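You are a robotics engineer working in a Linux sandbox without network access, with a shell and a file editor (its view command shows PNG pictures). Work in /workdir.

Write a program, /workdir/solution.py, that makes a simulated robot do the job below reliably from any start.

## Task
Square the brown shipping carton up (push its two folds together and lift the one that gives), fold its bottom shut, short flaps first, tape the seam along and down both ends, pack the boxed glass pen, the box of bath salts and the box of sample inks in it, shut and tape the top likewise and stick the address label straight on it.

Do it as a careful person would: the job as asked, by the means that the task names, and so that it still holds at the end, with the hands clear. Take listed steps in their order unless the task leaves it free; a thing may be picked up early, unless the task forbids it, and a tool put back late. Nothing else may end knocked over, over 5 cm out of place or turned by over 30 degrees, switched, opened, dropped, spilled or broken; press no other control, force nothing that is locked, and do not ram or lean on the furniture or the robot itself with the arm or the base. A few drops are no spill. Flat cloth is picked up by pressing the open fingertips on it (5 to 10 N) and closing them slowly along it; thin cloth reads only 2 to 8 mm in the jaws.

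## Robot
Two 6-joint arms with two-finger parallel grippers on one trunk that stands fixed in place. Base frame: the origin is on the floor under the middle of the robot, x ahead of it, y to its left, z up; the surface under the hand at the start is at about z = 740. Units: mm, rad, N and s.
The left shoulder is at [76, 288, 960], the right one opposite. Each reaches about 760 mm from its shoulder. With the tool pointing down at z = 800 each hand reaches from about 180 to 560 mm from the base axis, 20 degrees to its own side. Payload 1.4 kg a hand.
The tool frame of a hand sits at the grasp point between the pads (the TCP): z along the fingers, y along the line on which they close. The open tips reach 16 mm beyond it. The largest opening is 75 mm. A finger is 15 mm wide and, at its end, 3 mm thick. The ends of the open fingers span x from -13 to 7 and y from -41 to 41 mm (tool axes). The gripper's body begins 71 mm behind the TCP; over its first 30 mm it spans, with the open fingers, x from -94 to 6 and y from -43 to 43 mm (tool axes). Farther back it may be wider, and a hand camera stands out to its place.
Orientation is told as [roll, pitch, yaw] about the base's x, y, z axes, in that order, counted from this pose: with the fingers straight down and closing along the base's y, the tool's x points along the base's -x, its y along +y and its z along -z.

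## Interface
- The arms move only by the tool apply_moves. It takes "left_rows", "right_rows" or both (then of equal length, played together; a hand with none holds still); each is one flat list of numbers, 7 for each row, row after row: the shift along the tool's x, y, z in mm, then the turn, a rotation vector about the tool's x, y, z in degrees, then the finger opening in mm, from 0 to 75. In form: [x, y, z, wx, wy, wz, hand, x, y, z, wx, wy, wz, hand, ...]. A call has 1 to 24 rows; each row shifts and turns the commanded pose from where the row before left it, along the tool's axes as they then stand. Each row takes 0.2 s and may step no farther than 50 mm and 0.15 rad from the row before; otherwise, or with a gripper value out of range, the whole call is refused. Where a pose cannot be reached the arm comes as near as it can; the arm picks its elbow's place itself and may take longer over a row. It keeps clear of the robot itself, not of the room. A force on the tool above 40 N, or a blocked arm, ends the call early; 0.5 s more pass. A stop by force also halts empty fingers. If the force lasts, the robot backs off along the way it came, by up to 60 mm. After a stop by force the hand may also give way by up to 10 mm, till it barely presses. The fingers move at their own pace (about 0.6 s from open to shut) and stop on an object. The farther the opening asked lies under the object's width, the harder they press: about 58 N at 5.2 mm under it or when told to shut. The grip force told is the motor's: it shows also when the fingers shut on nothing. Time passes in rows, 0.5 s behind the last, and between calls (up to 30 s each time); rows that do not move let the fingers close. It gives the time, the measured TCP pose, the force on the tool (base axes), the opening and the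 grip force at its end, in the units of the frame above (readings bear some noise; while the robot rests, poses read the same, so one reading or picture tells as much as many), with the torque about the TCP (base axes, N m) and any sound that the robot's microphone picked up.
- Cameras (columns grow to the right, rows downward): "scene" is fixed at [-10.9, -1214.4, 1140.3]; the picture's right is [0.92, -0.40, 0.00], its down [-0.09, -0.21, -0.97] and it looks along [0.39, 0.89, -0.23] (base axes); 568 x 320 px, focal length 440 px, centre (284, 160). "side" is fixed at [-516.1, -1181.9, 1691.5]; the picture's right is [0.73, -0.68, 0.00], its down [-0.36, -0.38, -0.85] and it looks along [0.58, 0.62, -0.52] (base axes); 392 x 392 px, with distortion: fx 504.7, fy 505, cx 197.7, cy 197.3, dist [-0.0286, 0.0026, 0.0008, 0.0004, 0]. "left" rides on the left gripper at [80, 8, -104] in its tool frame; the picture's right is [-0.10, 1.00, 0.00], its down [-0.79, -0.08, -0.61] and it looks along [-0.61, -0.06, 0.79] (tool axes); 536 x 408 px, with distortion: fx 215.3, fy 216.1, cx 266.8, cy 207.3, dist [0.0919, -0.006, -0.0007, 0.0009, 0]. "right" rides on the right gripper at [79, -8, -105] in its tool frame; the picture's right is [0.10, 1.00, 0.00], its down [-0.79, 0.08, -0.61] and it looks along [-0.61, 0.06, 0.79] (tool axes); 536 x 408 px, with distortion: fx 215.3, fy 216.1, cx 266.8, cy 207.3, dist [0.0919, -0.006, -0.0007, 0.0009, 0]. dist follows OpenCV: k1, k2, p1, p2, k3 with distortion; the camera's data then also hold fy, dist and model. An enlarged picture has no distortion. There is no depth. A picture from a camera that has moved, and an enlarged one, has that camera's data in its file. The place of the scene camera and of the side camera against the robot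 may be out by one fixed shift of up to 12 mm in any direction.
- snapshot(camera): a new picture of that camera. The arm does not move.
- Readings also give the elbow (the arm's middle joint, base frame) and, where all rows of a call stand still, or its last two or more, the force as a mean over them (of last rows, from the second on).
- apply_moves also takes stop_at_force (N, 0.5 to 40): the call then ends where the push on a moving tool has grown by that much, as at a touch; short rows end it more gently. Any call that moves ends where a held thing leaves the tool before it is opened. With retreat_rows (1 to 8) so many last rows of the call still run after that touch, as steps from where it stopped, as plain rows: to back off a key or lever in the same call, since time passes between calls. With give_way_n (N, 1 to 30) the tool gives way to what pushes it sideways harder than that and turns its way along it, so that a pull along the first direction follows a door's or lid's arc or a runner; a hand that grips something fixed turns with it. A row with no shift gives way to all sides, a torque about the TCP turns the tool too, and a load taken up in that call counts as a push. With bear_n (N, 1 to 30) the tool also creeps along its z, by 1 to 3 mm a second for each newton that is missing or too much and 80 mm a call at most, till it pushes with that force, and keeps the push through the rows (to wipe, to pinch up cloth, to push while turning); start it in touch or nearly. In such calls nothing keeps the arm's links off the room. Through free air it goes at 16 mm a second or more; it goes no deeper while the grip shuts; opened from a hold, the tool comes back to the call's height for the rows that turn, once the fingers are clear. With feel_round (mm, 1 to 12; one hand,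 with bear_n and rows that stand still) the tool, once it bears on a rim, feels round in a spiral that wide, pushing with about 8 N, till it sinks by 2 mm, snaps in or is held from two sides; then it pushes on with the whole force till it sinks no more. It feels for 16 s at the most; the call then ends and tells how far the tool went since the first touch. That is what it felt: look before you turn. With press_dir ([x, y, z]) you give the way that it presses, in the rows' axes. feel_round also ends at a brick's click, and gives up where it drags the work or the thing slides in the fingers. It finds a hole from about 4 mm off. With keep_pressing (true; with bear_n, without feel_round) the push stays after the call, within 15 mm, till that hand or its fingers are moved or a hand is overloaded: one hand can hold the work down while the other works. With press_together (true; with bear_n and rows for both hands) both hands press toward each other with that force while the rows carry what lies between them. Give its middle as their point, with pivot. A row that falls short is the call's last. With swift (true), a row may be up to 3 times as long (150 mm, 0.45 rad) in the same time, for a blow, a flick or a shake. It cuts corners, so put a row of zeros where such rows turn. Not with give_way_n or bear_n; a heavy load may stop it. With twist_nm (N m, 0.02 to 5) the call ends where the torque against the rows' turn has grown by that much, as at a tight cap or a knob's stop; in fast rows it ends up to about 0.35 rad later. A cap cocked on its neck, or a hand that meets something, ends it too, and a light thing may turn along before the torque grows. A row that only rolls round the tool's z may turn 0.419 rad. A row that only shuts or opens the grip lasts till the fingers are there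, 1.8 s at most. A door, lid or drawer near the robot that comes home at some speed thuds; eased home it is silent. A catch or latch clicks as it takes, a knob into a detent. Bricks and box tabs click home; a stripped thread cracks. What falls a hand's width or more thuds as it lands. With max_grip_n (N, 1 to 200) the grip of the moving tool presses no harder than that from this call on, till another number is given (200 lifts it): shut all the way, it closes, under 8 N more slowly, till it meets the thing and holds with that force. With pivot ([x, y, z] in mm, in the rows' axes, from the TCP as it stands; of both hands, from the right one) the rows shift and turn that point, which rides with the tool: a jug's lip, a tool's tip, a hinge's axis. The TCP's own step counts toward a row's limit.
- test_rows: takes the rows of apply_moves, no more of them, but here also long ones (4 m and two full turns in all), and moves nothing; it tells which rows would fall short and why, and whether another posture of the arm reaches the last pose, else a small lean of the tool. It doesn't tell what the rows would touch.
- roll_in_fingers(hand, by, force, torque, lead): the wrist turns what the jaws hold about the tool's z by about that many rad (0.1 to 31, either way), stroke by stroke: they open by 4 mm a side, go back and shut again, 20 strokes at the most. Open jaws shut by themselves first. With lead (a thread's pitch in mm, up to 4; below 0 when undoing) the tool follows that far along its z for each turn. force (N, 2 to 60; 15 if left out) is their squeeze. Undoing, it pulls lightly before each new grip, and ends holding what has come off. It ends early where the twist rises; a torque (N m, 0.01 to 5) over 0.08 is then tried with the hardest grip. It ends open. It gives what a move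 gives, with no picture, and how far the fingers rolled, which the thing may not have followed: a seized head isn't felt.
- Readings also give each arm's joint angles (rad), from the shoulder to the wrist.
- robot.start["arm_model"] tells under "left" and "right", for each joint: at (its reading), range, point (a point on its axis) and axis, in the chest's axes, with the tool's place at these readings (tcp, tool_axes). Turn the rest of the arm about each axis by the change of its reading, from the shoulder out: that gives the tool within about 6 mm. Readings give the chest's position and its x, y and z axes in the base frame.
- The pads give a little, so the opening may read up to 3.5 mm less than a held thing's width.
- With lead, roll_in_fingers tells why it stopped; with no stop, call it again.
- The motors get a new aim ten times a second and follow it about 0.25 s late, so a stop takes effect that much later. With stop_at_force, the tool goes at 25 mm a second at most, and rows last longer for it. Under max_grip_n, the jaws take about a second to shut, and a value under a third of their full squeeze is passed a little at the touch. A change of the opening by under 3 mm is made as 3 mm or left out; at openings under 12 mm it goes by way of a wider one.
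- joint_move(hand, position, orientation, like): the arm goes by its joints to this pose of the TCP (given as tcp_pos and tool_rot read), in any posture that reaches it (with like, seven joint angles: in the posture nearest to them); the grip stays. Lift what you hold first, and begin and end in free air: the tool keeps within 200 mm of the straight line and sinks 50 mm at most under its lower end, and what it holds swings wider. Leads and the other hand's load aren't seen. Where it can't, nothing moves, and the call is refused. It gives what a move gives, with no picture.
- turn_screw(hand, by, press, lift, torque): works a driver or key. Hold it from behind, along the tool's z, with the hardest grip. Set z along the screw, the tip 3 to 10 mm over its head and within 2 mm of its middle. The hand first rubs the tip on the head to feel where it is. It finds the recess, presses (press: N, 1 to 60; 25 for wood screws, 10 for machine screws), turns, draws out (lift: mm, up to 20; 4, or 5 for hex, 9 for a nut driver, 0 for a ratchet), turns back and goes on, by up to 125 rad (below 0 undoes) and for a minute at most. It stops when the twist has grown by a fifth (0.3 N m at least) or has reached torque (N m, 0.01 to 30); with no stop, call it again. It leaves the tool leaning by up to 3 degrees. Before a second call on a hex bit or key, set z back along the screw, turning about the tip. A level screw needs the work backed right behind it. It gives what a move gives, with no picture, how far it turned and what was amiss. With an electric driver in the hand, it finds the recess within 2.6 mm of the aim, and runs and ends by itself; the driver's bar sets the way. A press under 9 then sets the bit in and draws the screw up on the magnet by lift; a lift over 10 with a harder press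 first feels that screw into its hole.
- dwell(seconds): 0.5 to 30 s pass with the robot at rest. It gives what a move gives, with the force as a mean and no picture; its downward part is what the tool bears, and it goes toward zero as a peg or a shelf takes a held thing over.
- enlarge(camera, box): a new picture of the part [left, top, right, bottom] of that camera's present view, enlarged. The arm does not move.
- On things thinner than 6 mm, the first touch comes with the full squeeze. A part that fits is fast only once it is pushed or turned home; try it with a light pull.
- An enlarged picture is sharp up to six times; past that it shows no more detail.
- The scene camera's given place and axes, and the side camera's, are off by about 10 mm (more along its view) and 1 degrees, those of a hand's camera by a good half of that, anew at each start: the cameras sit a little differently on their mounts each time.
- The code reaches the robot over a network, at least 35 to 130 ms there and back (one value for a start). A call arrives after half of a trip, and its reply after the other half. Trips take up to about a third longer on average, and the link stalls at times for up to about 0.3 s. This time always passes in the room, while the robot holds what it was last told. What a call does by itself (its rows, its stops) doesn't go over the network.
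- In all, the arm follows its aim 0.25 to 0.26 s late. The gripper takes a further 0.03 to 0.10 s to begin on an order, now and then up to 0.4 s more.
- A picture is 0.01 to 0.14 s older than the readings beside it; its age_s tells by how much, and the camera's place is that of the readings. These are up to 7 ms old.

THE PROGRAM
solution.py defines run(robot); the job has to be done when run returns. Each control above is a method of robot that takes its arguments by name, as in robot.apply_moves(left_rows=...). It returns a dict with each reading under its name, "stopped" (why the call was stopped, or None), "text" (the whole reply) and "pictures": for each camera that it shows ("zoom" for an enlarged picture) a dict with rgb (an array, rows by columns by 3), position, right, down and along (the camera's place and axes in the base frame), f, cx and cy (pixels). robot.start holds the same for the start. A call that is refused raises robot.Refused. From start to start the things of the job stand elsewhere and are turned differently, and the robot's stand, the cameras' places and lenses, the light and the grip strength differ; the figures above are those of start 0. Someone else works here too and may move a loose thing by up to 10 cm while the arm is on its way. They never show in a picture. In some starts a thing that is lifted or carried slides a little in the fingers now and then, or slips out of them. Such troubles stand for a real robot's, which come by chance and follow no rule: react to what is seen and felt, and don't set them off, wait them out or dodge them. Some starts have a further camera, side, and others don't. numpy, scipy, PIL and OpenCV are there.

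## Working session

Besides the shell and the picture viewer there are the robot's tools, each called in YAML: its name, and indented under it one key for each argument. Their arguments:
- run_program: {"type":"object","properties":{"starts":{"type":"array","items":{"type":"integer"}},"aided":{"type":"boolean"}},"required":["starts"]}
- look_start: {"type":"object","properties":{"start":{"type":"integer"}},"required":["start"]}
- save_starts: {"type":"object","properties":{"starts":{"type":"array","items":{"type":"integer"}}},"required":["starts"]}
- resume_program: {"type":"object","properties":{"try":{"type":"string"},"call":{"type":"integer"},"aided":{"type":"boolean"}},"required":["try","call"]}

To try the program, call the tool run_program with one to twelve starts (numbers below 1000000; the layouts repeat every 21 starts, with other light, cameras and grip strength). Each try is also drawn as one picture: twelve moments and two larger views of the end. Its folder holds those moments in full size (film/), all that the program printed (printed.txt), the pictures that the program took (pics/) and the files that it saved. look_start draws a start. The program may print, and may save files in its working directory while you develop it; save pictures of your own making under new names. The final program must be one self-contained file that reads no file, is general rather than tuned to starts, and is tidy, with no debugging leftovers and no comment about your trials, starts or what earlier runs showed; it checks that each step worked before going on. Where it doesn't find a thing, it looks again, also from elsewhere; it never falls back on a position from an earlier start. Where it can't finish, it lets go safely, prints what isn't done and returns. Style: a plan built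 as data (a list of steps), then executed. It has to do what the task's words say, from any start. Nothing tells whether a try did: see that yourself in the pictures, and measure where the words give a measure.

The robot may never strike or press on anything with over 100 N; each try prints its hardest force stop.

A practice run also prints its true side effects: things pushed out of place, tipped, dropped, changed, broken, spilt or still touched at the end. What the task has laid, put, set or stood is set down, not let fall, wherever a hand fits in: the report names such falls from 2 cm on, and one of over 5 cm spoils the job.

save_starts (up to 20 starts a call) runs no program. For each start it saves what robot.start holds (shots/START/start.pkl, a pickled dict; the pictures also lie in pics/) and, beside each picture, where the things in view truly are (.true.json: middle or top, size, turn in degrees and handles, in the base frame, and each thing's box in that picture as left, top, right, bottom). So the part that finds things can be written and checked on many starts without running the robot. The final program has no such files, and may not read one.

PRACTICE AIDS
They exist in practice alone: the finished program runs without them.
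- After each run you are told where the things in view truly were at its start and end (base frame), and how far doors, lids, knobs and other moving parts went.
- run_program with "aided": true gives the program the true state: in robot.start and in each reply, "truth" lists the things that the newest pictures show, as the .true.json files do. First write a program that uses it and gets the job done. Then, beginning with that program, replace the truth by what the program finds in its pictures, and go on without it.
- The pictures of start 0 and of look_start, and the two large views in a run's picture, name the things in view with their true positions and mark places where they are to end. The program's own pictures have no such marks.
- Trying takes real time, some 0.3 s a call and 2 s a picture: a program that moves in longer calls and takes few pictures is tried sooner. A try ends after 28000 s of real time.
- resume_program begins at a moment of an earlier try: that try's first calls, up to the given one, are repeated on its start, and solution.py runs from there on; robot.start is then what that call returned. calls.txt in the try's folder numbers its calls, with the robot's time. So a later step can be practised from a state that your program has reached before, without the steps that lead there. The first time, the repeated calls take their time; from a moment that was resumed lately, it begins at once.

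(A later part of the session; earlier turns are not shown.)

```bash
cd /workdir && grep -n "gather" src/*.py; cat src/carrying.py src/taping.py src/packing.py src/label.py
```

```text
src/handling.py:155:        self.rig.gather({arm: way.qs[0] for arm, way in ways.items()})
src/rig.py:376:    def gather(self, goals):
# ----------------------------------------------------------------------------------------------------------------------
# Taking things and setting them down
# ----------------------------------------------------------------------------------------------------------------------

HOVER = 60 * Z


def load_of(thing, grasp):
    return dict(held=moved(inv(grasp), thing.balls()), middle=inv(grasp)[:3, 3], weight=thing.weight, thickness=thing.width)


class Carrying:
    """Takes things and sets them down."""

    def __init__(self, rig, sight):
        self.rig, self.sight, self.loads, self.lost = rig, sight, {}, []

    def rate(self, arm, thing, frames, grasps, spare=16):
        """For each frame of the thing and each grasp, how awkward it is to take it there or to set it down."""
        tools = np.reshape(frames, (-1, 1, 4, 4)) @ np.reshape(grasps, (-1, 4, 4))
        costs, other = np.zeros(tools.shape[:2]), self.rig.other(arm)
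        scene = dict(ignore=(thing.name, "table", "arm"), grip=min(thing.width + spare, 75), touched=[TABLE_TOP, other.hand_box(PARKED[other.name], 12)])
        for above in (0 * Z, HOVER):
            qs, slack = arm.chain.inverse(pose(above) @ tools)
            free = np.full(len(qs), -1.0)
            if (slack > 0).any():
                free[slack > 0] = self.rig.clearance(arm, qs[slack > 0], **scene)
            costs += np.where(free > 2, 60 * np.maximum(0.3 - slack, 0) ** 2 + 0.01 * np.maximum(25 - free, 0) ** 2, np.inf).reshape(costs.shape)
        return costs

    def room_at(self, thing, frames):
        """For frames of a thing, how far it would be from all others; below 0 where it would not lie safely on the table."""
        balls, frames = thing.balls(), np.array(frames)
        centres = balls[:, :3] @ frames[:, :3, :3].transpose(0, 2, 1) + frames[:, None, :3, 3]
        room = np.min([(box.distance(centres) - balls[:, 3]).min(axis=1) for box in self.rig.besides(thing.name) + TRUNK], axis=0)
        return np.where(self.sight.on_table(frames[:, :3, 3], 40) & (self.sight.on_table(centres, 5).mean(axis=1) > 0.75), room, -50)

    def plan_move(self, arm, thing, grasps, grasp_costs, spots, spot_costs):
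        """The best grasp with which to take the thing to one of these spots, and that spot; or None."""
        here = self.rate(arm, thing, thing.frame, grasps)[0] + grasp_costs
        usable = np.argsort(here)[:min(np.isfinite(here).sum(), 16)]
        room, spots = self.room_at(thing, spots), np.array(spots)
        spot_costs = np.where(room > 10, spot_costs + 0.005 * np.maximum(45 - room, 0) ** 2, np.inf)
        free = np.argsort(spot_costs)[:min(np.isfinite(spot_costs).sum(), 600)]
        if not len(usable) or not len(free):
            return None
        costs = self.rate(arm, thing, spots[free], np.array(grasps)[usable]) + here[usable] + spot_costs[free, None]
        spot, grasp = np.unravel_index(costs.argmin(), costs.shape)
        return (grasps[usable[grasp]], spots[free[spot]]) if np.isfinite(costs.min()) else None

    def hover(self, arm, thing, grasp):
        """Takes the open hand over the thing, and follows it till two looks agree on where it lies."""
        rig = self.rig
        for _ in range(5):
            spare = first((spare if np.isfinite(self.rate(arm, thing, thing.frame, grasp, spare)) else None for spare in (34, 24, 16)),
                          f"the {thing.name} no longer lies as the grasp needs it")
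            rig.fingers({arm: min(thing.width + spare, 75)})
            rig.travel(arm, pose(HOVER) @ thing.frame @ grasp)
            rig.settle(arm)
            if self.sight.relook(arm, thing):
                return
        raise Trouble(f"the {thing.name} does not stay where it is seen")

    def take(self, arm, thing, grasp):
        rig = self.rig
        rig.park(rig.other(arm))
        self.hover(arm, thing, grasp)
        at, opening = thing.frame @ grasp, arm.grip
        thing.home = thing.frame if thing.home is None else thing.home
        rig.straight({arm: [shifted(at, 0.7 * HOVER), shifted(at, 12 * Z)]}, step=15)
        if rig.settle(arm):
            rig.straight({arm: at}, rows=2)
            rig.settle(arm, within=1.5)
            rig.fingers({arm: 0}, max_grip_n=thing.squeeze)
        if arm.grip or not -5 < arm.width + 1 - thing.width < 5 + 25 * abs(at[2, 1]):
            rig.fingers({arm: opening}, max_grip_n=200)
            rig.straight({arm: shifted(at, HOVER)})
            self.sight.relook(arm, thing)
            raise Trouble(f"the hand has missed the {thing.name}")
        self.hold(arm, thing, inv(thing.frame) @ arm.tool)
        thing.seen_grasp = None
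        thing.seen_grasp = self.sight.grasp_of(arm, thing)
        rig.straight({arm: shifted(at, HOVER)}, step=12)

    def hold(self, arm, thing, grasp):
        self.loads[arm], thing.grasp = thing, grasp
        self.rig.obstacles.pop(thing.name, None)
        vars(arm).update(load_of(thing, grasp))

    def regard(self, arm):
        """Looks whether the load has slid in the fingers, and tells so."""
        thing = self.loads[arm]
        seen = None if thing.seen_grasp is None else self.sight.grasp_of(arm, thing)
        if seen is None or np.less(gap(seen, thing.seen_grasp), (2.5, 1.5)).all():
            return False
        self.hold(arm, thing, thing.grasp @ inv(thing.seen_grasp) @ seen)
        thing.seen_grasp = seen
        return True

    def let_go(self, arm, spare):
        arm.unload()
        arm.relax()
        self.rig.fingers({arm: min(self.loads.pop(arm).width + spare, 75)}, max_grip_n=200)

    def set_down(self, arm, frame):
        rig, thing = self.rig, self.loads[arm]
        rig.travel(arm, pose(HOVER) @ frame @ thing.grasp)
        self.regard(arm)
        at = frame @ thing.grasp
        rig.straight({arm: [shifted(at, 0.8 * HOVER), shifted(at, 8 * Z)]}, step=15)
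        rig.settle(arm)
        rig.straight({arm: at}, {arm: -(thing.weight + 1) * Z}, rows=4, at=arm.middle)
        self.let_go(arm, 20)
        self.sight.place(thing, frame)
        rig.straight({arm: shifted(at, HOVER)}, step=15)
        self.sight.relook(arm, thing)

    def move(self, arm, thing, *choices):
        """Takes a thing to one of many spots, and tells whether it can. The choices are the arguments of plan_move."""
        plan = self.plan_move(arm, thing, *choices)
        if plan:
            self.take(arm, thing, plan[0])
            self.set_down(arm, plan[1])
        return bool(plan)

    def plan_drag(self, arm, thing, grasps, grasp_costs):
        """The way of the fingertips that drag a box by its top to where the hand can take it, or None."""
        shifts = np.mgrid[-150:61:30, -120:121:30, 0:1].reshape(3, -1).T
        frames = np.array([shifted(thing.frame, shift) for shift in shifts])
        costs = (self.rate(arm, thing, frames, grasps, 34) + grasp_costs).min(axis=1) + np.linalg.norm(shifts, axis=1) / 20
        for k in np.argsort(costs)[:np.isfinite(costs).sum()]:
            stages = [thing.frame, *line([thing.frame, frames[k]])]
            room, tops = self.room_at(thing, stages), [apply(stage, thing.size / 2 * Z) for stage in stages]
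            points = np.array([tops[0] + 25 * Z, *tops, tops[-1] + 25 * Z])
            way = room.min() >= min(room[0], 3) and self.rig.plan(arm, **fingertip_layers(points, np.tile(Z, (len(points), 1)), 40),
                                                                  grip=0, ignore=(thing.name, "arm"), room=3)
            if way:
                return way
        return None

    def drag(self, arm, thing, grasps, grasp_costs):
        rig = self.rig
        rig.park(rig.other(arm))
        self.sight.inspect(arm, thing)
        way = first([self.plan_drag(arm, thing, grasps, grasp_costs)], f"the hand cannot get at the {thing.name}")
        shift = way.poses[-1, :3, 3] - way.poses[0, :3, 3]
        rig.fingers({arm: 0})
        rig.travel(arm, way.qs[0])
        rig.settle(arm)
        rig.straight({arm: way.poses[[1, 1]]}, {arm: [0 * Z, -4 * Z]}, rows=3)
        rig.straight({arm: way.poses[2:-1]}, {arm: 2 * unit(shift + 1e-6) - 4 * Z}, step=8)
        self.sight.place(thing, shifted(thing.frame, shift))
        rig.straight({arm: way.poses[-2:]}, rows=3)
        self.sight.inspect(arm, thing)

    def recover(self):
        """Backs the hands off. Sets down what they hold where they took it, and finds what has slipped out of them."""
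        rig = self.rig
        rig.call("dwell", seconds=1)
        for arm, thing in list(self.loads.items()):
            if arm.has_lost_load():
                self.let_go(arm, 75)
                self.lost.append(thing)
                thing.frame = thing.lying(*arm.tool[:2, 3], 0)
        for arm in rig.arms:
            rig.withdraw(arm)
        for arm, thing in list(self.loads.items()):
            self.set_down(arm, thing.frame)
        while self.lost:
            self.sight.search(self.lost[0])
            self.lost.pop(0)
# ----------------------------------------------------------------------------------------------------------------------
# Taping a seam
# ----------------------------------------------------------------------------------------------------------------------

ROLLER, ROLLER_RADIUS = np.array([142, -49.5, 0]), 12.0
WALL_REACH, TAIL = LENGTH / 2 + BOARD + ROLLER_RADIUS, 44.0
DRAG = 0.9                                                        # N with which the running tape holds the gun back
Strip = namedtuple("Strip", "seam grasp start hold brace slopes")


def gun_at(seam, along_it, above, slope):
    """The gun's frame with its roller's axle at a place by the seam and its handle raised by a slope in degrees."""
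    turned = seam[:3, :3] @ axes(-Y, X) @ rot(Z, -slope)
    return pose(apply(seam, [along_it, 0, above]) - turned @ ROLLER, turned)


def blade_reach(slope):
    """Where along the seam the roller is when the gun leans on the left wall with its blade."""
    return -LENGTH / 2 - BOARD - max(ROLLER_RADIUS, 25.5 * np.sin(np.radians(slope)) - 10 * np.cos(np.radians(slope)))


STATIONS = [(WALL_REACH + 30, -TAIL), (WALL_REACH, -TAIL), (WALL_REACH, 0), (100, 12), (50, 12),
            (0, 12), (-50, 12), (-100, 12), (-WALL_REACH, 0), (-WALL_REACH, -TAIL), (blade_reach(50), -TAIL)]


class Taping:
    """The right hand draws the gun up the right wall, along the seam and down the left wall; the left holds the carton."""

    def __init__(self, rig, hands):
        self.rig, self.hands = rig, hands

    def plan(self, shut, grasp):
        """How to tape this carton with the gun in this grasp, or None."""
        rig, seam = self.rig, seam_of(shut)
        scene = dict(ignore=("carton", "table"), touched=[shut.boxes()] * 5, thrust=-15 * Z)
        slopes = np.array([0, 10, 20, 30, 36, 50, 60, 70, 80, 90])
        layers = [[gun_at(seam, *station, slope) @ grasp for slope in slopes] for station in STATIONS]
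        costs, best = np.zeros((len(STATIONS), len(slopes))), None
        costs[:3, :-1] = costs[3, :-3] = costs[10, slopes != 50] = np.inf
        for finish in slopes[2:5]:
            costs[7:10] = np.where(slopes == finish, 0, np.inf)
            gun = rig.plan(rig.right, layers, costs, np.abs(slopes[:, None] - slopes) < 35, ignore=("carton", "arm"), grip=22)
            if gun is None:
                continue
            for spot in ([-40, 0, 0], [-50, 30, 0], [-50, 62, 0]):
                points = apply(seam, spot) + np.outer([25, 0, 0, 0, 0], Z)
                with rig.right.supposing(push=rig.right.bend_for(gun.qs[7], -5 * Z - DRAG * seam[:3, 0], apply(inv(grasp), ROLLER))):
                    brace = rig.plan(rig.left, **fingertip_layers(points, np.tile(Z, (5, 1)), 52), **scene, others=gun.qs[[7, 7, 8, 9, 10]], grip=0)
                if brace and (best is None or gun.cost + brace.cost + spot[1] / 10 < best[0]):
                    best = gun.cost + brace.cost + spot[1] / 10, gun, brace
        if best is None:
            return None
        _, gun, brace = best
        turns, links, leans = paired_turns([0, 180], np.arange(-56, 57, 8))
        faces = np.array([seam @ pose([-55, 0, above], axes(-Y, X)) for above in (60, 30, 0, 0, 28)])
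        hold = rig.plan(rig.left, faces[:, None] @ touching(0 * Y, Y, turns), ((np.abs(leans) - 40) / 25) ** 2, links, **scene,
                        others=gun.qs[[0, 0, 2, 4, 4]], grip=75)
        return hold and Strip(seam, grasp, gun.qs[0], hold, brace, slopes[gun.picks])

    def roll(self, seam, grasp, keys, **options):
        """Takes the roller through places, each with the gun's slope and its push along the seam and upward.

        Gives where the roller has got to, by the seam."""
        arm, at = self.rig.right, apply(inv(grasp), ROLLER)
        self.rig.straight({arm: [gun_at(seam, *key[:3]) @ grasp for key in keys]},
                          {arm: [seam[:3, :3] @ [key[3], 0, key[4]] for key in keys]}, at=at, **{"step": 8, **options})
        self.note("roller", keys[-1], apply(inv(seam) @ arm.tool, at))
        return apply(inv(seam) @ arm.tool, at)

    def stick(self, roll):
        """Presses the roller on the right wall until tape is heard to come off the roll. Gives the push that it took."""
        for push in (-5, -6.5, -8):
            self.rig.heard = ""
            roll([(WALL_REACH, -TAIL - 8, 90, push, 0), (WALL_REACH, -TAIL, 90, push, 0)], rows=4)
            if "rip" in self.rig.heard:
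                return push
        raise Trouble("the tape does not stick")

    def tape(self, strip, shut):
        rig, (seam, grasp, _, hold, brace, slopes) = self.rig, strip
        left, right, lengthwise = rig.left, rig.right, seam[:3, 0]
        roll = partial(self.roll, seam, grasp)
        self.hands.expect(shut)
        self.hands.go_to({left: hold}, {left: 75})
        rig.straight({left: [hold.poses[1], blend(hold.poses[1], hold.poses[2], 0.5), hold.poses[2]]}, {left: np.outer([-2, -8, -14], Z)}, rows=4)
        self.hands.place_carton(shut)
        rig.fingers({left: 44})

        roll([(WALL_REACH + 8, -TAIL - 8, 90, 0, 0)])
        rig.settle(right, at=apply(inv(grasp), ROLLER))
        rig.straight({left: hold.poses[2]}, {left: -15 * Z + 2.5 * lengthwise}, rows=2)
        roll([(WALL_REACH, -TAIL - 8, 90, 0, 0)], rows=3)
        push = self.stick(roll)
        wall = roll([(WALL_REACH, -14, 90, push, 0)], step=5)[0]
        climbed = (roll([(WALL_REACH, above, 90, push, 0)], rows=2) for above in range(-4, 21, 4))
        reached = first((along_it for along_it, _, above in climbed if along_it < wall - 7 and above > 4), "the roller does not come up on to the carton")
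        on_top = [(min(along_it, reached), above, slope, -DRAG, -6) for (along_it, above), slope in zip(STATIONS[3:8], slopes[3:8])]
        roll(on_top[:2], rows=4)
        rig.straight({left: hold.poses[3:]}, rows=3)
        rig.park(left)
        roll(on_top[2:])

        slope = slopes[9]
        self.hands.go_to({left: brace})
        rig.straight({left: brace.poses[[1, 1]]}, {left: [0 * Z, -15 * Z - 2 * lengthwise]}, rows=4)
        self.note("braced")
        if not any(roll([(along_it, 12, slope, -2 * DRAG, -4.5)], rows=2)[2] < 3 for along_it in range(-108, -160, -5)):
            raise Trouble("the roller does not go over the carton's edge")
        above = next((above for above in (-8, -14, -20) if roll([(-WALL_REACH, above, slope, 1, 0)], rows=2)[2] < -6), -26)
        roll([(-WALL_REACH, above - 3, slope, 5, 0), (-WALL_REACH, above - 10, slope, 5, 0)], rows=4)
        roll([(-WALL_REACH, -TAIL - 4, slope, 5, 0)], step=5)
        rig.heard = ""
        for slope in (46, 52, 58):
            roll([(blade_reach(slope), -TAIL - 4, slope, 3, 0)], degrees=3)
            if "snap" in rig.heard:
                break
        roll([(blade_reach(slope) - 8, -TAIL - 4, slope, 0, 0)], rows=3)
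        rig.straight({left: brace.poses[[1, 0]]}, rows=3)
        rig.park(left)
        for off in (40, 80, 130):
            if "snap" not in rig.heard:
                roll([(-WALL_REACH - off, -TAIL - 4, 72, 0, 0)], degrees=4)
        rig.straight({right: shifted(right.target, 70 * Z - 25 * lengthwise)})
# ----------------------------------------------------------------------------------------------------------------------
# Packing
# ----------------------------------------------------------------------------------------------------------------------

Seat = namedtuple("Seat", "across above turned leans off_centre depth")
SEATS = {"pen": Seat(48, 0, 0, [20, 23], -4, 7), "bath salts": Seat(-15, 0, 0, [2, 4, 6], -4, 9), "inks": Seat(-15, 40, 90, [0, 4], 13, 6)}
Descent = namedtuple("Descent", "way end")


def floor_of(carton):
    """The frame on the upright carton's floor, with x along it to the robot's right."""
    return seam_of(carton) @ pose(-Z * (HEIGHT - BOARD))


def packing_grasps(thing):
    return [box_grasp(thing, flipped, 0, 0, *SEATS[thing.name][-2:]) for flipped in (False, True)]


class Packing:
    """The right hand lowers the goods into the carton."""

    def __init__(self, rig, carrying):
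        self.rig, self.carrying = rig, carrying

    def plan(self, carton, thing, grasp, give=8):
        """How the hand takes a thing down between the open flaps to its seat, or None. The flaps may give by so many mm.

        A leaning box is set on its near edge, and settles when it is let go."""
        arm, seat, floor, best = self.rig.right, SEATS[thing.name], floor_of(carton), None
        walls = [box for name, box in carton.panels().items() if name[-1] != BOTTOM]
        places, leans = np.mgrid[-45:46:7.5, -10:36:5].reshape(2, -1)
        heights = np.linspace(235, seat.above + 110, 5)
        for flip, lean in product((0, 180), seat.leans):
            end = pose([0, seat.across, seat.above + thing.size[2] / 2], rot(Z, seat.turned + flip))
            leaning = turn([0, seat.across - thing.span(end, Y) / 2, seat.above], X, lean) @ end @ grasp
            layers = [poses_of(np.column_stack([np.full(len(places), leaning[0, 3]), places, np.full(len(places), height)]),
                               spun(X, np.radians(leans - lean)) @ leaning[:3, :3]) for height in heights]
            layers += [np.tile(shifted(leaning, above * (Z - Y * np.tan(np.radians(lean)))), (len(places), 1, 1)) for above in (44, 0)]
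            with arm.supposing(**load_of(thing, grasp), link_balls=arm.link_balls + [0, 0, 0, 11]):
                way = self.rig.plan(arm, floor @ np.array(layers), lean / 12, touched=[walls] * len(layers), grip=thing.width + 6, room=-give,
                                    ignore=("carton", "table", "arm", *SEATS))
            if way and (best is None or way.cost < best.way.cost):
                best = Descent(way, floor @ end)
        return best

    def lower(self, carton, thing):
        rig, arm, no_way = self.rig, self.rig.right, f"the hand finds no way into the carton with the {thing.name}"
        rig.travel(arm, first([self.plan(carton, thing, thing.grasp, 14)], no_way).way.qs[0])
        self.carrying.regard(arm)
        way, end = first([self.plan(carton, thing, thing.grasp, 14)], no_way)
        rig.travel(arm, way.qs[0])
        rig.settle(arm)
        rig.straight({arm: [*way.poses[1:-1], blend(way.poses[-2], way.poses[-1], 0.8)]}, step=12, degrees=3)
        self.note("lowered")
        if not rig.settle(arm):
            rig.straight({arm: way.poses[-2::-1]}, step=15, degrees=4)
            raise Trouble(f"something is in the way of the {thing.name}")
        rig.straight({arm: way.poses[-1]}, {arm: -(thing.weight + 0.5) * Z}, rows=3, at=arm.middle)
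        self.carrying.let_go(arm, 10)
        thing.frame = end
        rig.straight({arm: way.poses[-2::-1]}, step=15, degrees=4)
# ----------------------------------------------------------------------------------------------------------------------
# The label
# ----------------------------------------------------------------------------------------------------------------------

LABEL_LENGTH, PINCHED, GAPE = 114.0, 14.0, 28.0
LABEL_SPOT = pose([-3, -30, 0])                                   # in the frame of the seam
Pinch = namedtuple("Pinch", "swing side")
PINCHES = [Pinch(swing, side) for swing in (-15, 0, -28, 15, -40, 28) for side in (-1, 1)]
Sticking = namedtuple("Sticking", "take lay pin")


def pinching(label, pinch, pitch, raised=0.0):
    """The tool's pose with the label's near end between the fingertips, raised about its far end by so many degrees."""
    tip = LABEL_LENGTH / 2 * X - (LABEL_LENGTH - PINCHED) * rot(Y, raised)[:, 0]
    return label @ pose(tip, rot(Y, pitch) @ rot(Z, pinch.swing) @ axes(X, pinch.side * Y)) @ pose(-TIP)


class Labelling:
    """The left hand takes the label and lays it on the carton, the right one pins it, and one of them dabs it down."""

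    def __init__(self, rig, hands):
        self.rig, self.hands = rig, hands

    def plan_taking(self, label, pinch):
        ways = [[shifted(at, -35 * unit(at[:3, 2] * [1, 1, 0])), at, pinching(label, pinch, pitch, 25), shifted(at, 70 * Z - 20 * label[:3, 0])]
                for pitch in (0, 10, 20, 30) for at in [shifted(pinching(label, pinch, pitch), -pitch / 10 * Z)]]
        return self.rig.choose(self.rig.left, ways, np.array([0, 1, 3, 12]), grip=GAPE, room=7, ignore=("label", "arm"))

    def plan_dabbing(self, carton):
        """The arm that can best press the label on, and its way; or None."""
        turns, links, leans = paired_turns([0, 180], np.arange(-56, 57, 8))
        places = [(50, 20), *((x, 0) for x in np.linspace(50, -50, 6))]
        faces = np.array([seam_of(carton) @ LABEL_SPOT @ pose([x, 0, above], axes(-Y, X)) for x, above in places])
        ways = [(arm, self.rig.plan(arm, faces[:, None] @ touching(0 * Y, Y, turns), ((np.abs(leans) - 30) / 25) ** 2, links,
                                    grip=56, ignore=("carton", "arm"), touched=[carton.boxes()] * len(places))) for arm in self.rig.arms]
        return min((choice for choice in ways if choice[1]), key=lambda choice: choice[1].cost, default=None)

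    def plan(self, carton, label):
        """The ways of both hands for sticking this label on the carton, or None."""
        rig, walls, spot, best = self.rig, carton.boxes(), seam_of(carton) @ LABEL_SPOT, None
        points = apply(spot, [[44, 0, 25], [44, 0, 0], [5, 0, 0], [5, 0, 25]])
        for pinch in PINCHES if self.plan_dabbing(carton) else ():
            take = self.plan_taking(label, pinch)
            ways = [[shifted(pinching(spot, pinch, pitch, 50), 25 * Z)] + [pinching(spot, pinch, pitch, raised) for raised in (45, 30, 17, 6)]
                    + [pinching(spot, pinch, pitch, 6) @ pose(-40 * Z)] for pitch in (28, 34, 40)]
            lay = take and rig.choose(rig.left, ways, np.array([0, 1, 4]), grip=8, ignore=("carton", "arm"), touched=[walls] * 6, room=2)
            with rig.left.supposing(grip=8):
                pin = lay and rig.plan(rig.right, **fingertip_layers(points, np.tile(Z, (4, 1)), 55), grip=0, thrust=-5 * Z,
                                       ignore=("carton",), touched=[walls] * 4, others=lay.qs[[4] * 4])
            cost = pin and take.cost + lay.cost + pin.cost + abs(pinch.swing) / 8
            if pin and (best is None or cost < best[0]):
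                best = cost, Sticking(take, lay, pin)

    def take(self, way):
        rig, left = self.rig, self.rig.left
        self.hands.go_to({left: way}, {left: GAPE})
        rig.straight({left: way.poses[1]}, step=8)
        if not rig.settle(left, within=1.2):
            rig.straight({left: way.poses[0]})
            raise Trouble("something keeps the fingers from the label")
        rig.fingers({left: 0})
        rig.straight({left: way.poses[2:]}, step=8)
        self.note("label taken")

    def press(self, arm, at, force):
        """Comes down on a place from just above it, and presses."""
        self.rig.straight({arm: [shifted(at, 10 * Z), at, at]}, {arm: np.outer([0, 0, -force], Z)}, rows=2)

    def lift(self, arm):
        self.rig.straight({arm: [arm.target, shifted(arm.target, 10 * Z)]}, rows=2)

    def lay(self, lay, pin):
        rig, (left, right) = self.rig, self.rig.arms
        with left.supposing(held=np.array([[0, 0, z, 42] for z in (45, 80)])):
            self.hands.go_to({left: lay})
        rig.straight({left: lay.poses[1]}, step=8)
        rig.settle(left, within=1.2)
        rig.straight({left: lay.poses[2:5]}, step=6)
        self.note("laid")
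        self.hands.go_to({right: pin})
        self.press(right, pin.poses[1], 5)
        self.lift(right)
        self.press(right, pin.poses[2], 5)
        self.note("pinned")
        rig.fingers({left: 8})
        rig.straight({left: lay.poses[5]}, step=4)
        self.lift(right)
        rig.straight({right: pin.poses[3]})
        rig.park(right)

    def dab(self, arm, way):
        """Presses the label on with the fingertips, place by place."""
        self.rig.park(self.rig.other(arm))
        for opening in (16, 56):
            self.hands.go_to({arm: way}, {arm: opening})
            for place in way.poses[1:]:
                self.press(arm, place, 7)
                self.lift(arm)
            self.note("dabbed")
```

```bash
cd /workdir && grep -H "PRINT" runs/0[89]*/log.txt runs/1*/log.txt | grep -v "Done\|stopped after" | sed 's/runs\///; s/\/log.txt:[0-9]* [0-9]*s PRINT//' | grep -v "^08[0-5]" | cut -c1-200; cat runs/096*/printed.txt | sort | uniq -c
```

```text
086_start38 move the goods out of the way: a hand has lost what it held @ clear_goods>move_goods>move>take>straight>play
086_start38 tape the bottom: the tape does not stick @ tape>tape>stick
086_start56 pack the pen: the pen no longer lies as the grasp needs it @ pack>take>hover>first
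087_start27 push the carton's folds together: the fingertips have slipped off the carton @ open_up>bend>bend
087_start28 move the goods out of the way: the hand has missed the inks @ clear_goods>move_goods>move>take
087_start28 move the goods out of the way: the hand has missed the inks @ clear_goods>move_goods>move>take
087_start30 tape the bottom: a move has been stopped short @ tape>tape><genexpr>>roll>straight
087_start31 pack the bath salts: a hand has lost what it held @ pack>move_goods>move>take>straight>play
087_start33 pack the bath salts: a hand has lost what it held @ pack>move_goods>move>take>straight>play
089_start42 pack the inks: the inks no longer lies as the grasp needs it @ pack>take>hover>first
089_start47 lay the tape gun ready: the hand has missed the tape gun @ lay_gun_ready>move>take
089_start57 pack the inks: a hand has lost what it held @ pack>move_goods>move>set_down>straight>play
089_start59 fold the short flaps of the bottom: there is no room to work in @ fold_short_flaps>arrange>roomiest>first
089_start59 fold the short flaps of the bottom: the carton does not come to where the hands can work on it @ fold_short_flaps>arrange
089_start59 fold the short flaps of the bottom:  @ fold_short_flaps>arrange>bring_nearer>push>work_along>go_to>gather>travel>play><lambda>>_
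092_start59 fold the short flaps of the bottom:  @ fold_short_flaps>fold>work_along>go_to>gather>travel>play><lambda>>_
093_start59 fold the short flaps of the bottom:  @ fold_short_flaps>fold>work_along>bear>straight>play><lambda>>_
094_start59 fold the short flaps of the bottom:  @ fold_short_flaps>fold>work_along>bear>straight>play><lambda>>_
095_start59 fold the short flaps of the bottom:  @ fold_short_flaps>fold>work_along>bear>straight>play><lambda>>_
097_start101 lay the tape gun ready: the hand has missed the tape gun @ lay_gun_ready>move>take
097_start103 tape the top: the hand has missed the tape gun @ tape>take
097_start103 tape the top: a move has been stopped short @ tape>tape><genexpr>>roll>straight
097_start103 tape the top: a move has been stopped short @ tape>tape><genexpr>>roll>straight
097_start103 tape the top: a move has been stopped short @ tape>tape><genexpr>>roll>straight
097_start103 tape the top:  @ taped>flap_angles>see_carton><lambda>>_>find_carton>measure>watch>travel>play><lambda>>_
097_start80 pack the pen: a hand has lost what it held @ pack>move_goods>move>take>straight>play
097_start82 tape the bottom: the hand has missed the tape gun @ tape>take
101_start105 tape the top: the hand has missed the tape gun @ tape>take
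101_start107 pack the bath salts: a hand has lost what it held @ pack>move_goods>move>take>straight>play
101_start107 pack the inks: a hand has lost what it held @ pack>take>straight>play
101_start122 push the carton's folds together: the fingertips have slipped off the carton @ open_up>bend>bend
101_start122 put the tape gun back: a hand has lost what it held @ return_gun>move>take>straight>play
101_start99 square the carton: the fingertips have slipped off the carton @ square>bend>bend
101_start99 fold the long flaps of the bottom: the left arm cannot follow its way @ fold_long_flaps>fold>straight
103_start128 tape the top: the hand has missed the tape gun @ tape>take
103_start131 pack the inks: a hand has lost what it held @ pack>move_goods>move>take>straight>play
103_start141 fold the short flaps of the bottom: the left arm finds no free way @ fold_short_flaps>fold>arrange>bring_nearer>push>work_along>go_to>gather>travel
103_start141 fold the short flaps of the bottom: the left arm finds no free way @ fold_short_flaps>fold>arrange>bring_nearer>push>work_along>go_to>gather>travel
103_start141 fold the short flaps of the bottom: the left arm finds no free way @ fold_short_flaps>fold>arrange>bring_nearer>push>work_along>go_to>gather>travel
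103_start143 tape the top: the gun cannot be drawn over the carton @ tape>first
103_start145 pack the bath salts: the bath salts no longer lies as the grasp needs it @ pack>take>hover>first
      3 Done.
      1 Not done: move the goods out of the way; lay the tape gun ready; slide the flat carton to its site; push the carton's folds together; square the carton; stand the carton bottom up; fold the short flaps of the bottom; fold the long flaps of the bottom; tape the bottom; stand the carton upright; pack the pen; pack the bath salts; pack the inks; fold the short flaps of the top; fold the long flaps of the top; tape the top; stick the label on
      1 Not done: stand the carton bottom up; fold the short flaps of the bottom; fold the long flaps of the bottom; tape the bottom; stand the carton upright; pack the pen; pack the bath salts; pack the inks; fold the short flaps of the top; fold the long flaps of the top; tape the top; stick the label on
      1 Not done: tape the top; stick the label on
      1 move the goods out of the way: a hand has lost what it held
      5 move the goods out of the way: a move has been stopped short
      1 push the carton's folds together: the fingertips have slipped off the carton
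      8 stand the carton bottom up: the hands cannot turn the carton over
      4 tape the top: a move has been stopped short
      1 tape the top: the hands cannot move the carton
```

```bash
cd /workdir && cat src/sight.py src/things.py
```

```text
# ----------------------------------------------------------------------------------------------------------------------
# Finding things in pictures
# ----------------------------------------------------------------------------------------------------------------------

TABLE_SIZE = np.array([700.0, 1300])
AREAS = [("left", (250, 550), (-50, 420)), ("left", (450, 780), (-120, 380)), ("right", (250, 600), (-780, -420)),
         ("right", (450, 800), (-780, -250)), ("right", (250, 700), (-450, 0))]


def across(frames, length, offs):
    """For each offset along the frames' x, and each frame, points of a line along the frame's y."""
    points = frames[:, None] @ np.array([[off, y, 0, 1] for off in offs for y in np.linspace(0, length, 60)])[..., None]
    return points[..., :3, 0].reshape(len(frames), len(offs), -1, 3).swapaxes(0, 1)


def front_contrast(picture, frames):
    """How much greyer it is behind each of these lines than before it."""
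    points = across(frames, 1200, (-7, 7))
    before, behind = sample(cv2.blur(picture.like("grey"), (3, 3)), picture.pixels(points))
    return (np.clip(behind - before, -0.4, 0.4) * picture.shows(points).all(axis=0)).sum(axis=1)


def side_contrast(picture, frames, inward):
    """How much the colour changes across each of these lines, where there is bare table on their inner side."""
    points = across(frames, 600, inward * np.array([-7, 7, 30]))
    pixels, colours = picture.pixels(points), cv2.blur(np.log(picture.colour), (3, 3))
    bare = sample(picture.like("grey"), pixels[1:]).prod(axis=0) * picture.shows(points[:2]).all(axis=0)
    steps = [np.clip(np.subtract(*sample(channel, pixels[:2])), -0.1, 0.1) for channel in np.moveaxis(colours, -1, 0)]
    return np.abs((steps * bare).sum(axis=2)).sum(axis=0)


def find_table(pictures, nearest):
    """The frame at the near right corner of the table, on which something lies at this distance ahead."""
    fronts = np.array([flat(x, -250, yaw) @ pose(-650 * Y) for x in np.arange(120, nearest + 25, 4) for yaw in np.arange(-3.2, 3.3, 0.8)])
    front = fronts[sum(front_contrast(picture, fronts) for picture in pictures).argmax()]
    corners = np.array([front @ pose(Y * y) for y in np.arange(-160, 161, 5)])
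    sides = sum(side_contrast(picture, corners @ flat(0, y, -90, 0), inward) for picture in pictures for y, inward in ((0, -1), (TABLE_SIZE[1], 1)))
    return corners[sides.argmax()]


def board_face(frame):
    return [Box(frame @ pose(r=rot(Y, 28)), [0, -210, 0], [3, 210, 300])]


def find_board(pictures, table):
    """The frame in the middle of the foot of the board with the instructions, or None."""
    def fitted(aside):
        frames = [nudged(table, [ahead, TABLE_SIZE[1] / 2 + aside, yaw]) for ahead in (330, 450, 570) for yaw in (-6, 0, 6)]
        frame = sweep(pictures, "white", board_face, frames, 60, 15)
        return frame, fit_outline(pictures, "white", lambda x: board_face(nudged(frame, x)), [15, 15, 5], searches=(12, 6, 3))

    frame, fit = max(map(fitted, (-135, 0, 135)), key=lambda found: found[1].count)
    return nudged(frame, fit.x) if fit.share > 0.5 and fit.count > 100 else None


def room_boxes(table, board):
    """The board with its stand, and the wall beyond the table's left edge."""
    return [Box(board @ pose(r=rot(Y, 28)), [-6, -218, -20], [40, 218, 310]), Box(board, [90, -218, 0], [300, 218, 200]),
            Box(table, [-600, TABLE_SIZE[1] + 70, -700], [900, 1700, 1300])]


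def best_views(pictures, points, count=2):
    """The pictures that show most of these points from nearest."""
    def worth(picture):
        return picture.shows(points).mean() ** 2 / np.linalg.norm(points.mean(axis=0) - picture.frame[:3, 3])
    return [picture for picture in sorted(pictures, key=worth, reverse=True)[:count] if worth(picture) > 0]


def refined(thing, pictures, frame, others=()):
    """Where a thing lies that is expected within 15 mm of a frame, or None. It may seem a little raised, as the arms sag."""
    pictures = best_views(pictures, np.vstack([box.corners() for box in thing.marks(frame)[-2:]]))
    if not pictures:
        return None
    frame = sweep(pictures, thing.colour, thing.marks, [nudged(frame, [0, 0, yaw]) for yaw in (0, -5, 5, -10, 10)], 12, 4)
    fit = fit_outline(pictures, thing.colour, lambda x: thing.marks(frame @ twist(x)), [15, 15, 5, 1, 1, 10],
                      [*others, *thing.shades(frame)], (12, 9, 5, 3))
    sure = fit.share > 0.72 and fit.count > 20 and fit.spread[:2].max() < 6 and fit.spread[5] < 2.5
    return frame @ twist(fit.x * [1, 1, 1, 0, 0, 1]) if sure else None


def found_near(thing, pictures, frame, reach, others=()):
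    """Where a thing lies that may be turned in any way, within so many mm of a frame, or None."""
    views = best_views(pictures, frame[:3, 3] + SIGNS * [reach, reach, 0], 3)
    frame = sweep(views, thing.colour, thing.marks, [nudged(frame, [0, 0, yaw]) for yaw in thing.yaws], reach, 10)
    return refined(thing, pictures, frame, others)


def fit_grasp(picture, thing, grasp):
    """The grasp, near to this one, in which a hand's picture shows the thing that it holds; or None."""
    for _ in range(2):
        frame = picture.tool @ inv(grasp)
        fit = fit_outline([picture], thing.colour, lambda x: thing.marks(frame @ grasp @ twist(x) @ inv(grasp)),
                          [4, 1, 4, 0.5, 2.5, 0.5], thing.shades(frame), (7, 4, 3))
        grasp = grasp @ inv(twist(fit.x))
    return grasp if fit.share > 0.8 and fit.count > 12 else None


def patches(picture, colour, height, others):
    """The patches of a colour that may be things with their tops at this height, as their numbers of pixels and their middles."""
    mask = (picture.like(colour) > (0.85 if colour == "white" else 0.6)) & ~picture.hidden
    _, _, stats, middles = cv2.connectedComponentsWithStats(mask.astype(np.uint8))
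    counts, middles, eye = stats[:, cv2.CC_STAT_AREA], picture.on_plane(np.nan_to_num(middles), height), picture.frame[:3, 3]
    areas = counts * (((middles - eye) @ picture.frame[:3, 2]) / picture.focal[0]) ** 2
    good = (counts > 50) & (areas > 700) & (areas < 22000) & np.all([box.entry(eye, middles - eye) > 1.3 for box in others], axis=0)
    return list(zip(counts[good], middles[good]))


def varied(carton, x):
    """The carton shifted on the table, turned, sheared and with its flaps bent, by the numbers in x."""
    result = carton.copy(corner=carton.corner + x[3]).at(carton.site + x[:3])
    result.flaps = {flap: angle + by for (flap, angle), by in zip(carton.flaps.items(), x[4:])}
    return result


def fit_carton(pictures, carton, others):
    """Lays the carton's outline on pictures, beginning with its uncreased flaps straight. Gives the carton and the fit."""
    carton = Carton(carton.frame, carton.corner, {flap: angle * (not -6 < angle < 20) for flap, angle in carton.flaps.items()})
    loose = 4.0 if carton.corner > 8 else 0.1
    spread = [15, 15, 6, 2 * loose, *(loose if angle < 70 else 0.1 for angle in carton.flaps.values())]
    fit = fit_outline(pictures, "card", lambda x: varied(carton, x).boxes(), spread, others)
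    return varied(carton, fit.x), fit


def flap_angle(pictures, carton, flap, expected):
    """The angle at which the free edges of a flap lie best on edges in the pictures, and whether they show well there."""
    angles, half = np.arange(-20, 111, 1.5), (WIDTH if flap[0] in SHORT_WALLS else LENGTH) / 2 - 3
    rim = [[x, 0, FLAP] for x in np.linspace(6 - half, half - 6, 14)] + [[x, 0, z] for x in (-half, half) for z in np.linspace(30, FLAP - 4, 7)]
    points, onward = np.array([[apply(carton.flap(*flap, angle), rim + step) for angle in angles] for step in (0 * Z, np.repeat([X, Z], 14, axis=0))])
    others, scores = [box for name, box in carton.panels().items() if name != flap], 0
    for picture in pictures:
        eye, pixels = picture.frame[:3, 3], picture.pixels(points)
        shown = picture.shows(points) & ~np.any([box.entry(eye, points - eye) < 0.98 for box in others], axis=0)
        across = unit(picture.pixels(onward) - pixels)[..., None, ::-1] * [-1, 1]
        profiles = sample(cv2.GaussianBlur(picture.brightness, (0, 0), 0.7), pixels[..., None, :] + np.c_[-3:4] * across)
        scores += np.where(shown, np.minimum(np.abs(np.diff(profiles)).max(axis=-1) / 0.3, 1), 0.33).mean(axis=1) / len(pictures)
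    best = (gaussian_filter1d(scores, 1) + 0.05 * np.exp(-((angles - expected) / 10) ** 2)).argmax()
    return angles[best], scores[best] > 0.42


class Sight:
    """Finds the things on the table, and the carton, with the hands' cameras."""

    def __init__(self, rig):
        self.rig, self.table = rig, None

    def on_table(self, points, margin=0.0):
        local = apply(inv(self.table), points)[..., :2]
        return ((local > margin) & (local < TABLE_SIZE - margin)).all(axis=-1)

    def place(self, thing, frame):
        thing.frame = frame
        self.rig.obstacles[thing.name] = thing.boxes(frame)

    def scan(self, hand, xs, ys):
        """A picture of a part of the table."""
        points = np.array([[x, y, TABLE + 20] for x in np.linspace(*xs, 4) for y in np.linspace(*ys, 4)])
        return self.rig.watch(getattr(self.rig, hand), points, (280, 480), (45, 90))

    def spot(self, thing, pictures):
        """Searches pictures for a thing anywhere on the table. Gives its frame, or None."""
        found = [patch for picture in pictures for patch in patches(picture, thing.colour, TABLE + thing.size[2], self.rig.obstacles["room"])]
        tried = []
        for _, near in sorted(found, key=lambda patch: -patch[0]):
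            if len(tried) < 5 and self.on_table(near, -30) and all(np.linalg.norm(near - place) > 50 for place in tried):
                tried.append(near)
                frame = found_near(thing, pictures, thing.lying(*near[:2], 0), max(0.35 * thing.size[0], 50), self.rig.besides(thing.name, "unseen"))
                if frame is not None:
                    return frame
        return None

    def search(self, thing, pictures=()):
        """Finds a thing in these pictures or else in new ones, first of the place where it was."""
        areas = AREAS * 2
        if thing.frame is not None:
            x, y = thing.frame[:2, 3]
            areas = [("left" if y > -100 else "right", (x - 130, x + 130), (y - 130, y + 130))] * 2 + AREAS
        frame = self.spot(thing, pictures)
        if frame is None:
            frame = first((self.spot(thing, [self.scan(*area)]) for area in areas), f"the {thing.name} is not found")
        self.place(thing, frame)

    def relook(self, arm, thing):
        """Looks at a thing from where the hand is. Tells whether it lies where it was thought to."""
        before, pictures = thing.frame, [self.rig.look(arm)]
        frame = refined(thing, pictures, thing.lying(*before[:2, 3], heading(before[:, 0])), self.rig.besides(thing.name, "unseen"))
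        if frame is None:
            self.search(thing, pictures)
        else:
            self.place(thing, frame)
        distance, angle = gap(before, thing.frame)
        return frame is not None and distance < 7 and angle < 5

    def inspect(self, arm, thing):
        """Looks at a thing from above."""
        self.rig.watch(arm, thing.marks(thing.frame)[0].corners(), (150, 230), (55, 85))
        self.relook(arm, thing)

    def grasp_of(self, arm, thing):
        """How the hand's camera sees it hold a thing, or None."""
        picture, grasp = self.rig.look(arm), thing.grasp if thing.seen_grasp is None else thing.seen_grasp
        found = fit_grasp(picture, thing, grasp)
        if found is None and thing.seen_grasp is not None:
            frames = [picture.tool @ pose(r=rot(Y, angle)) @ inv(grasp) for angle in (0, -6, 6, -12, 12, -20, 20)]
            frame = sweep([picture], thing.colour, thing.marks, frames, 21, 3, picture.tool[:3, [0, 2]].T)
            found = fit_grasp(picture, thing, inv(frame) @ picture.tool)
        return found

    def carton_in(self, pictures, guesses):
        """The carton as these pictures show it, or None. It is taken to be much like one of the guesses."""
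        others, best = self.rig.besides("carton"), (0.7, None)
        for reach, step, yaws in ((20, 5, range(-6, 7, 3)), (140, 14, range(-42, 43, 7))):
            for guess in guesses:
                frames = [guess.at(guess.site + [0, 0, yaw]).frame for yaw in yaws]
                frame = sweep(pictures, "card", lambda frame: guess.copy(frame).boxes(), frames, reach, step)
                carton, fit = fit_carton(pictures, guess.copy(frame), others)
                if fit.count > 60 and fit.share > best[0]:
                    best = fit.share, carton
                if best[0] > 0.88:
                    break
            if best[1]:
                return best[1]
        return None

    def measure(self, guesses, flaps=()):
        """The carton, with the angles of these flaps, as a picture of each hand's camera shows it near the first guess; or None."""
        found = None
        for farther in (0, 50, 110):
            pictures = [self.rig.watch(arm, guesses[0].corners(), (290 + farther, 400 + farther), (40, 75)) for arm in self.rig.arms]
            carton = self.carton_in(pictures, guesses)
            if carton:
                found, sure = carton, {}
                for flap in flaps:
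                    carton.flaps[flap], sure[flap] = flap_angle(pictures, carton, flap, guesses[0].flaps[flap])
                if all(sure.values()):
                    break
        return found

    def strays(self, guesses):
        """Searches one part of the table after another for a carton like the guesses, and gives the sites at which one shows."""
        for hand, xs, ys in AREAS:
            with self.rig.without(carton=[Box(self.table, [0, 0, 0], [*TABLE_SIZE, HEIGHT + FLAP])]):
                pictures = [self.scan(hand, xs, ys)]
            frames = [guesses[0].at([np.mean(xs), np.mean(ys), yaw]).frame for yaw in range(-90, 90, 10)]
            site = guesses[0].copy(sweep(pictures, "card", lambda frame: guesses[0].copy(frame).boxes(), frames, 300, 20)).site
            carton = self.carton_in(pictures, [guess.at(site) for guess in guesses])
            if carton and self.on_table(carton.frame[:3, 3]):
                self.rig.obstacles["carton"] = carton.boxes()
                yield carton.site

    def find_carton(self, guesses, flaps):
        """Finds the carton where it is expected, or else anywhere on the table."""
        elsewhere = (self.measure([guess.at(site) for guess in guesses], flaps) for site in self.strays(guesses))
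        return self.measure(guesses, flaps) or first(elsewhere, "the carton is not found")

    def taped(self, carton, lenient):
        """Whether tape, which is redder than the card, runs along the whole seam and down both ends."""
        seam = seam_of(carton)
        for arm in self.rig.arms:
            self.rig.park(self.rig.other(arm))
            end = -arm.side * (LENGTH / 2 + BOARD)
            stations = np.array([[x, 0, 0] for x in np.linspace(0, 0.92 * end, 6)] + [[end, 0, -z] for z in (12, 20, 28)])
            points = apply(seam, stations + np.multiply.outer([-7, 7, -48, 48], Y)[:, None])
            bearing, seen = heading(seam[:3, 0] * end), np.zeros(len(stations), bool)
            for elevations, swing in (((25, 48), 45), ((45, 62), 35), ((15, 35), 65), ((30, 70), 70)):
                picture = self.rig.watch(arm, points[:, 2:].reshape(-1, 3), (190, 330), elevations, (bearing - swing, bearing + swing))
                redness = sample(cv2.blur(picture.tint[..., 0], (3, 3)), picture.pixels(points))
                seen |= picture.shows(points).all(axis=0) & (redness[:2].min(axis=0) > redness[2:].mean(axis=0) + 0.045)
                if seen.all():
                    break
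            if seen.sum() < len(seen) - lenient:
                return False
        return True

    def inside(self, arm, thing, carton):
        """Whether a thing shows through the carton's opening."""
        picture, mouth = self.rig.look(arm), seam_of(carton)
        v, u = np.nonzero((picture.like(thing.colour) > 0.5) & ~picture.hidden)
        if len(u) < 150:
            return False
        places = apply(inv(mouth), picture.on_plane(np.column_stack([u, v]), thing.frame[2, 3] + thing.size[2] / 2))
        return (np.abs(places[:, :2]) < [LENGTH / 2, WIDTH / 2]).all(axis=1).sum() > 150
# ----------------------------------------------------------------------------------------------------------------------
# Loose things
# ----------------------------------------------------------------------------------------------------------------------


class Thing:
    """A loose thing. Its frame lies in its middle, with x along it and z up as it lies on the table.

    Its grasp is the pose of the tool that holds it, in its frame."""

    yaws = np.arange(0, 180, 15)

    def __init__(self, name, colour, parts, weight, width, squeeze):
        self.name, self.colour, self.parts = name, colour, np.array(parts, float)
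        self.weight, self.width, self.squeeze = weight, width, squeeze
        self.size = self.parts[:, 1].max(axis=0) - self.parts[:, 0].min(axis=0)
        self.frame = self.grasp = self.seen_grasp = self.home = None

    def boxes(self, frame):
        return [Box(frame, low, high) for low, high in self.parts]

    def marks(self, frame):
        """The parts that have its colour."""
        return self.boxes(frame)

    def shades(self, frame):
        """Other parts of it, which may hide those."""
        return []

    def balls(self):
        return np.vstack([box.balls(24) for box in self.boxes(np.eye(4))])

    def span(self, frames, way):
        """For frames of it, how far it stretches along a direction."""
        return np.abs(way @ frames[..., :3, :3]) @ self.size

    def lying(self, x, y, yaw):
        return flat(x, y, yaw, TABLE - self.parts[:, 0, 2].min())


def boxed(name, colour, size, weight):
    return Thing(name, colour, [[np.multiply(size, -0.5), np.multiply(size, 0.5)]], weight, size[1], 15)


class Gun(Thing):
    """The tape gun as it lies on its side: x points to its nose, y to its roll."""

    yaws = np.arange(0, 360, 15)

    def __init__(self):
        parts = [[[-153, -29, -16], [-15, -5, 16]], [[-12, -42, -29], [90, 58, 29]], [[90, -60, -29], [152, -18, 29]]]
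        super().__init__("tape gun", "red", parts, 5.6, 22, 200)

    def marks(self, frame):
        return disc(frame @ pose([38, 9, 0]), 36.2, 25, 26, 8) + [Box(frame, [-153, -28, -15.7], [-22, -7, 15.7])]

    def shades(self, frame):
        return disc(frame @ pose([38, 9, 0]), 54, -26, 23, 4)

    def balls(self):
        roll = [[39 + 33 * np.cos(a), 8 + 33 * np.sin(a), z, 22] for a in np.arange(8) * np.pi / 4 for z in (-10, 10)]
        nose = [[x, y, z, 15] for x, y in ((140, -48), (115, -28), (130, -25)) for z in (-16, 16)]
        return np.array(roll + nose + [[x, -17, 0, 17] for x in range(-138, -10, 20)], float)


def disc(frame, radius, low, high, count):
    """Boxes that together make a round slab."""
    half = radius * np.tan(np.pi / 2 / count)
    return [Box(nudged(frame, [0, 0, 180 * k / count]), [-radius, -half, low], [radius, half, high]) for k in range(count)]


class Label(Thing):
    """The label on its feeder, with x pointing away from the end that juts out."""

    yaws = np.arange(-48, 49, 12)

    def __init__(self):
        super().__init__("label", "white", [[[-35, -60, -75], [85, 60, 0]], [[-58, -39, -3], [0, 39, 1]]], 0, 0, 200)

    def marks(self, frame):
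        return [Box(frame, [-57, -38, -0.2], [57, 38, 0.2])]


def gun_grasp(toward_nose, lean, roll=0.0):
    """A grasp of the gun's handle from above, with the hand's camera toward its nose or away from it."""
    if toward_nose:
        return pose([-34, -17, -8], rot(Y, lean) @ axes(-Z, X))
    return pose([-50 - 0.7 * abs(lean - 30), -17, -7 + abs(roll) / 8], rot(X, -roll) @ rot(Y, -lean) @ DOWN)


def box_grasp(thing, flipped=False, lean=0.0, roll=0.0, off_centre=0.0, depth=15.0):
    """A grasp across a box from above, with the hand's camera toward its x or, flipped, away from it."""
    turned, height = rot(Z, 180 * flipped), max(thing.size[2] - depth, 22 + 0.5 * abs(roll))
    return pose(turned @ [off_centre, 0, height - thing.size[2] / 2], turned @ rot(X, roll) @ rot(Y, lean) @ axes(-Z, X))
```

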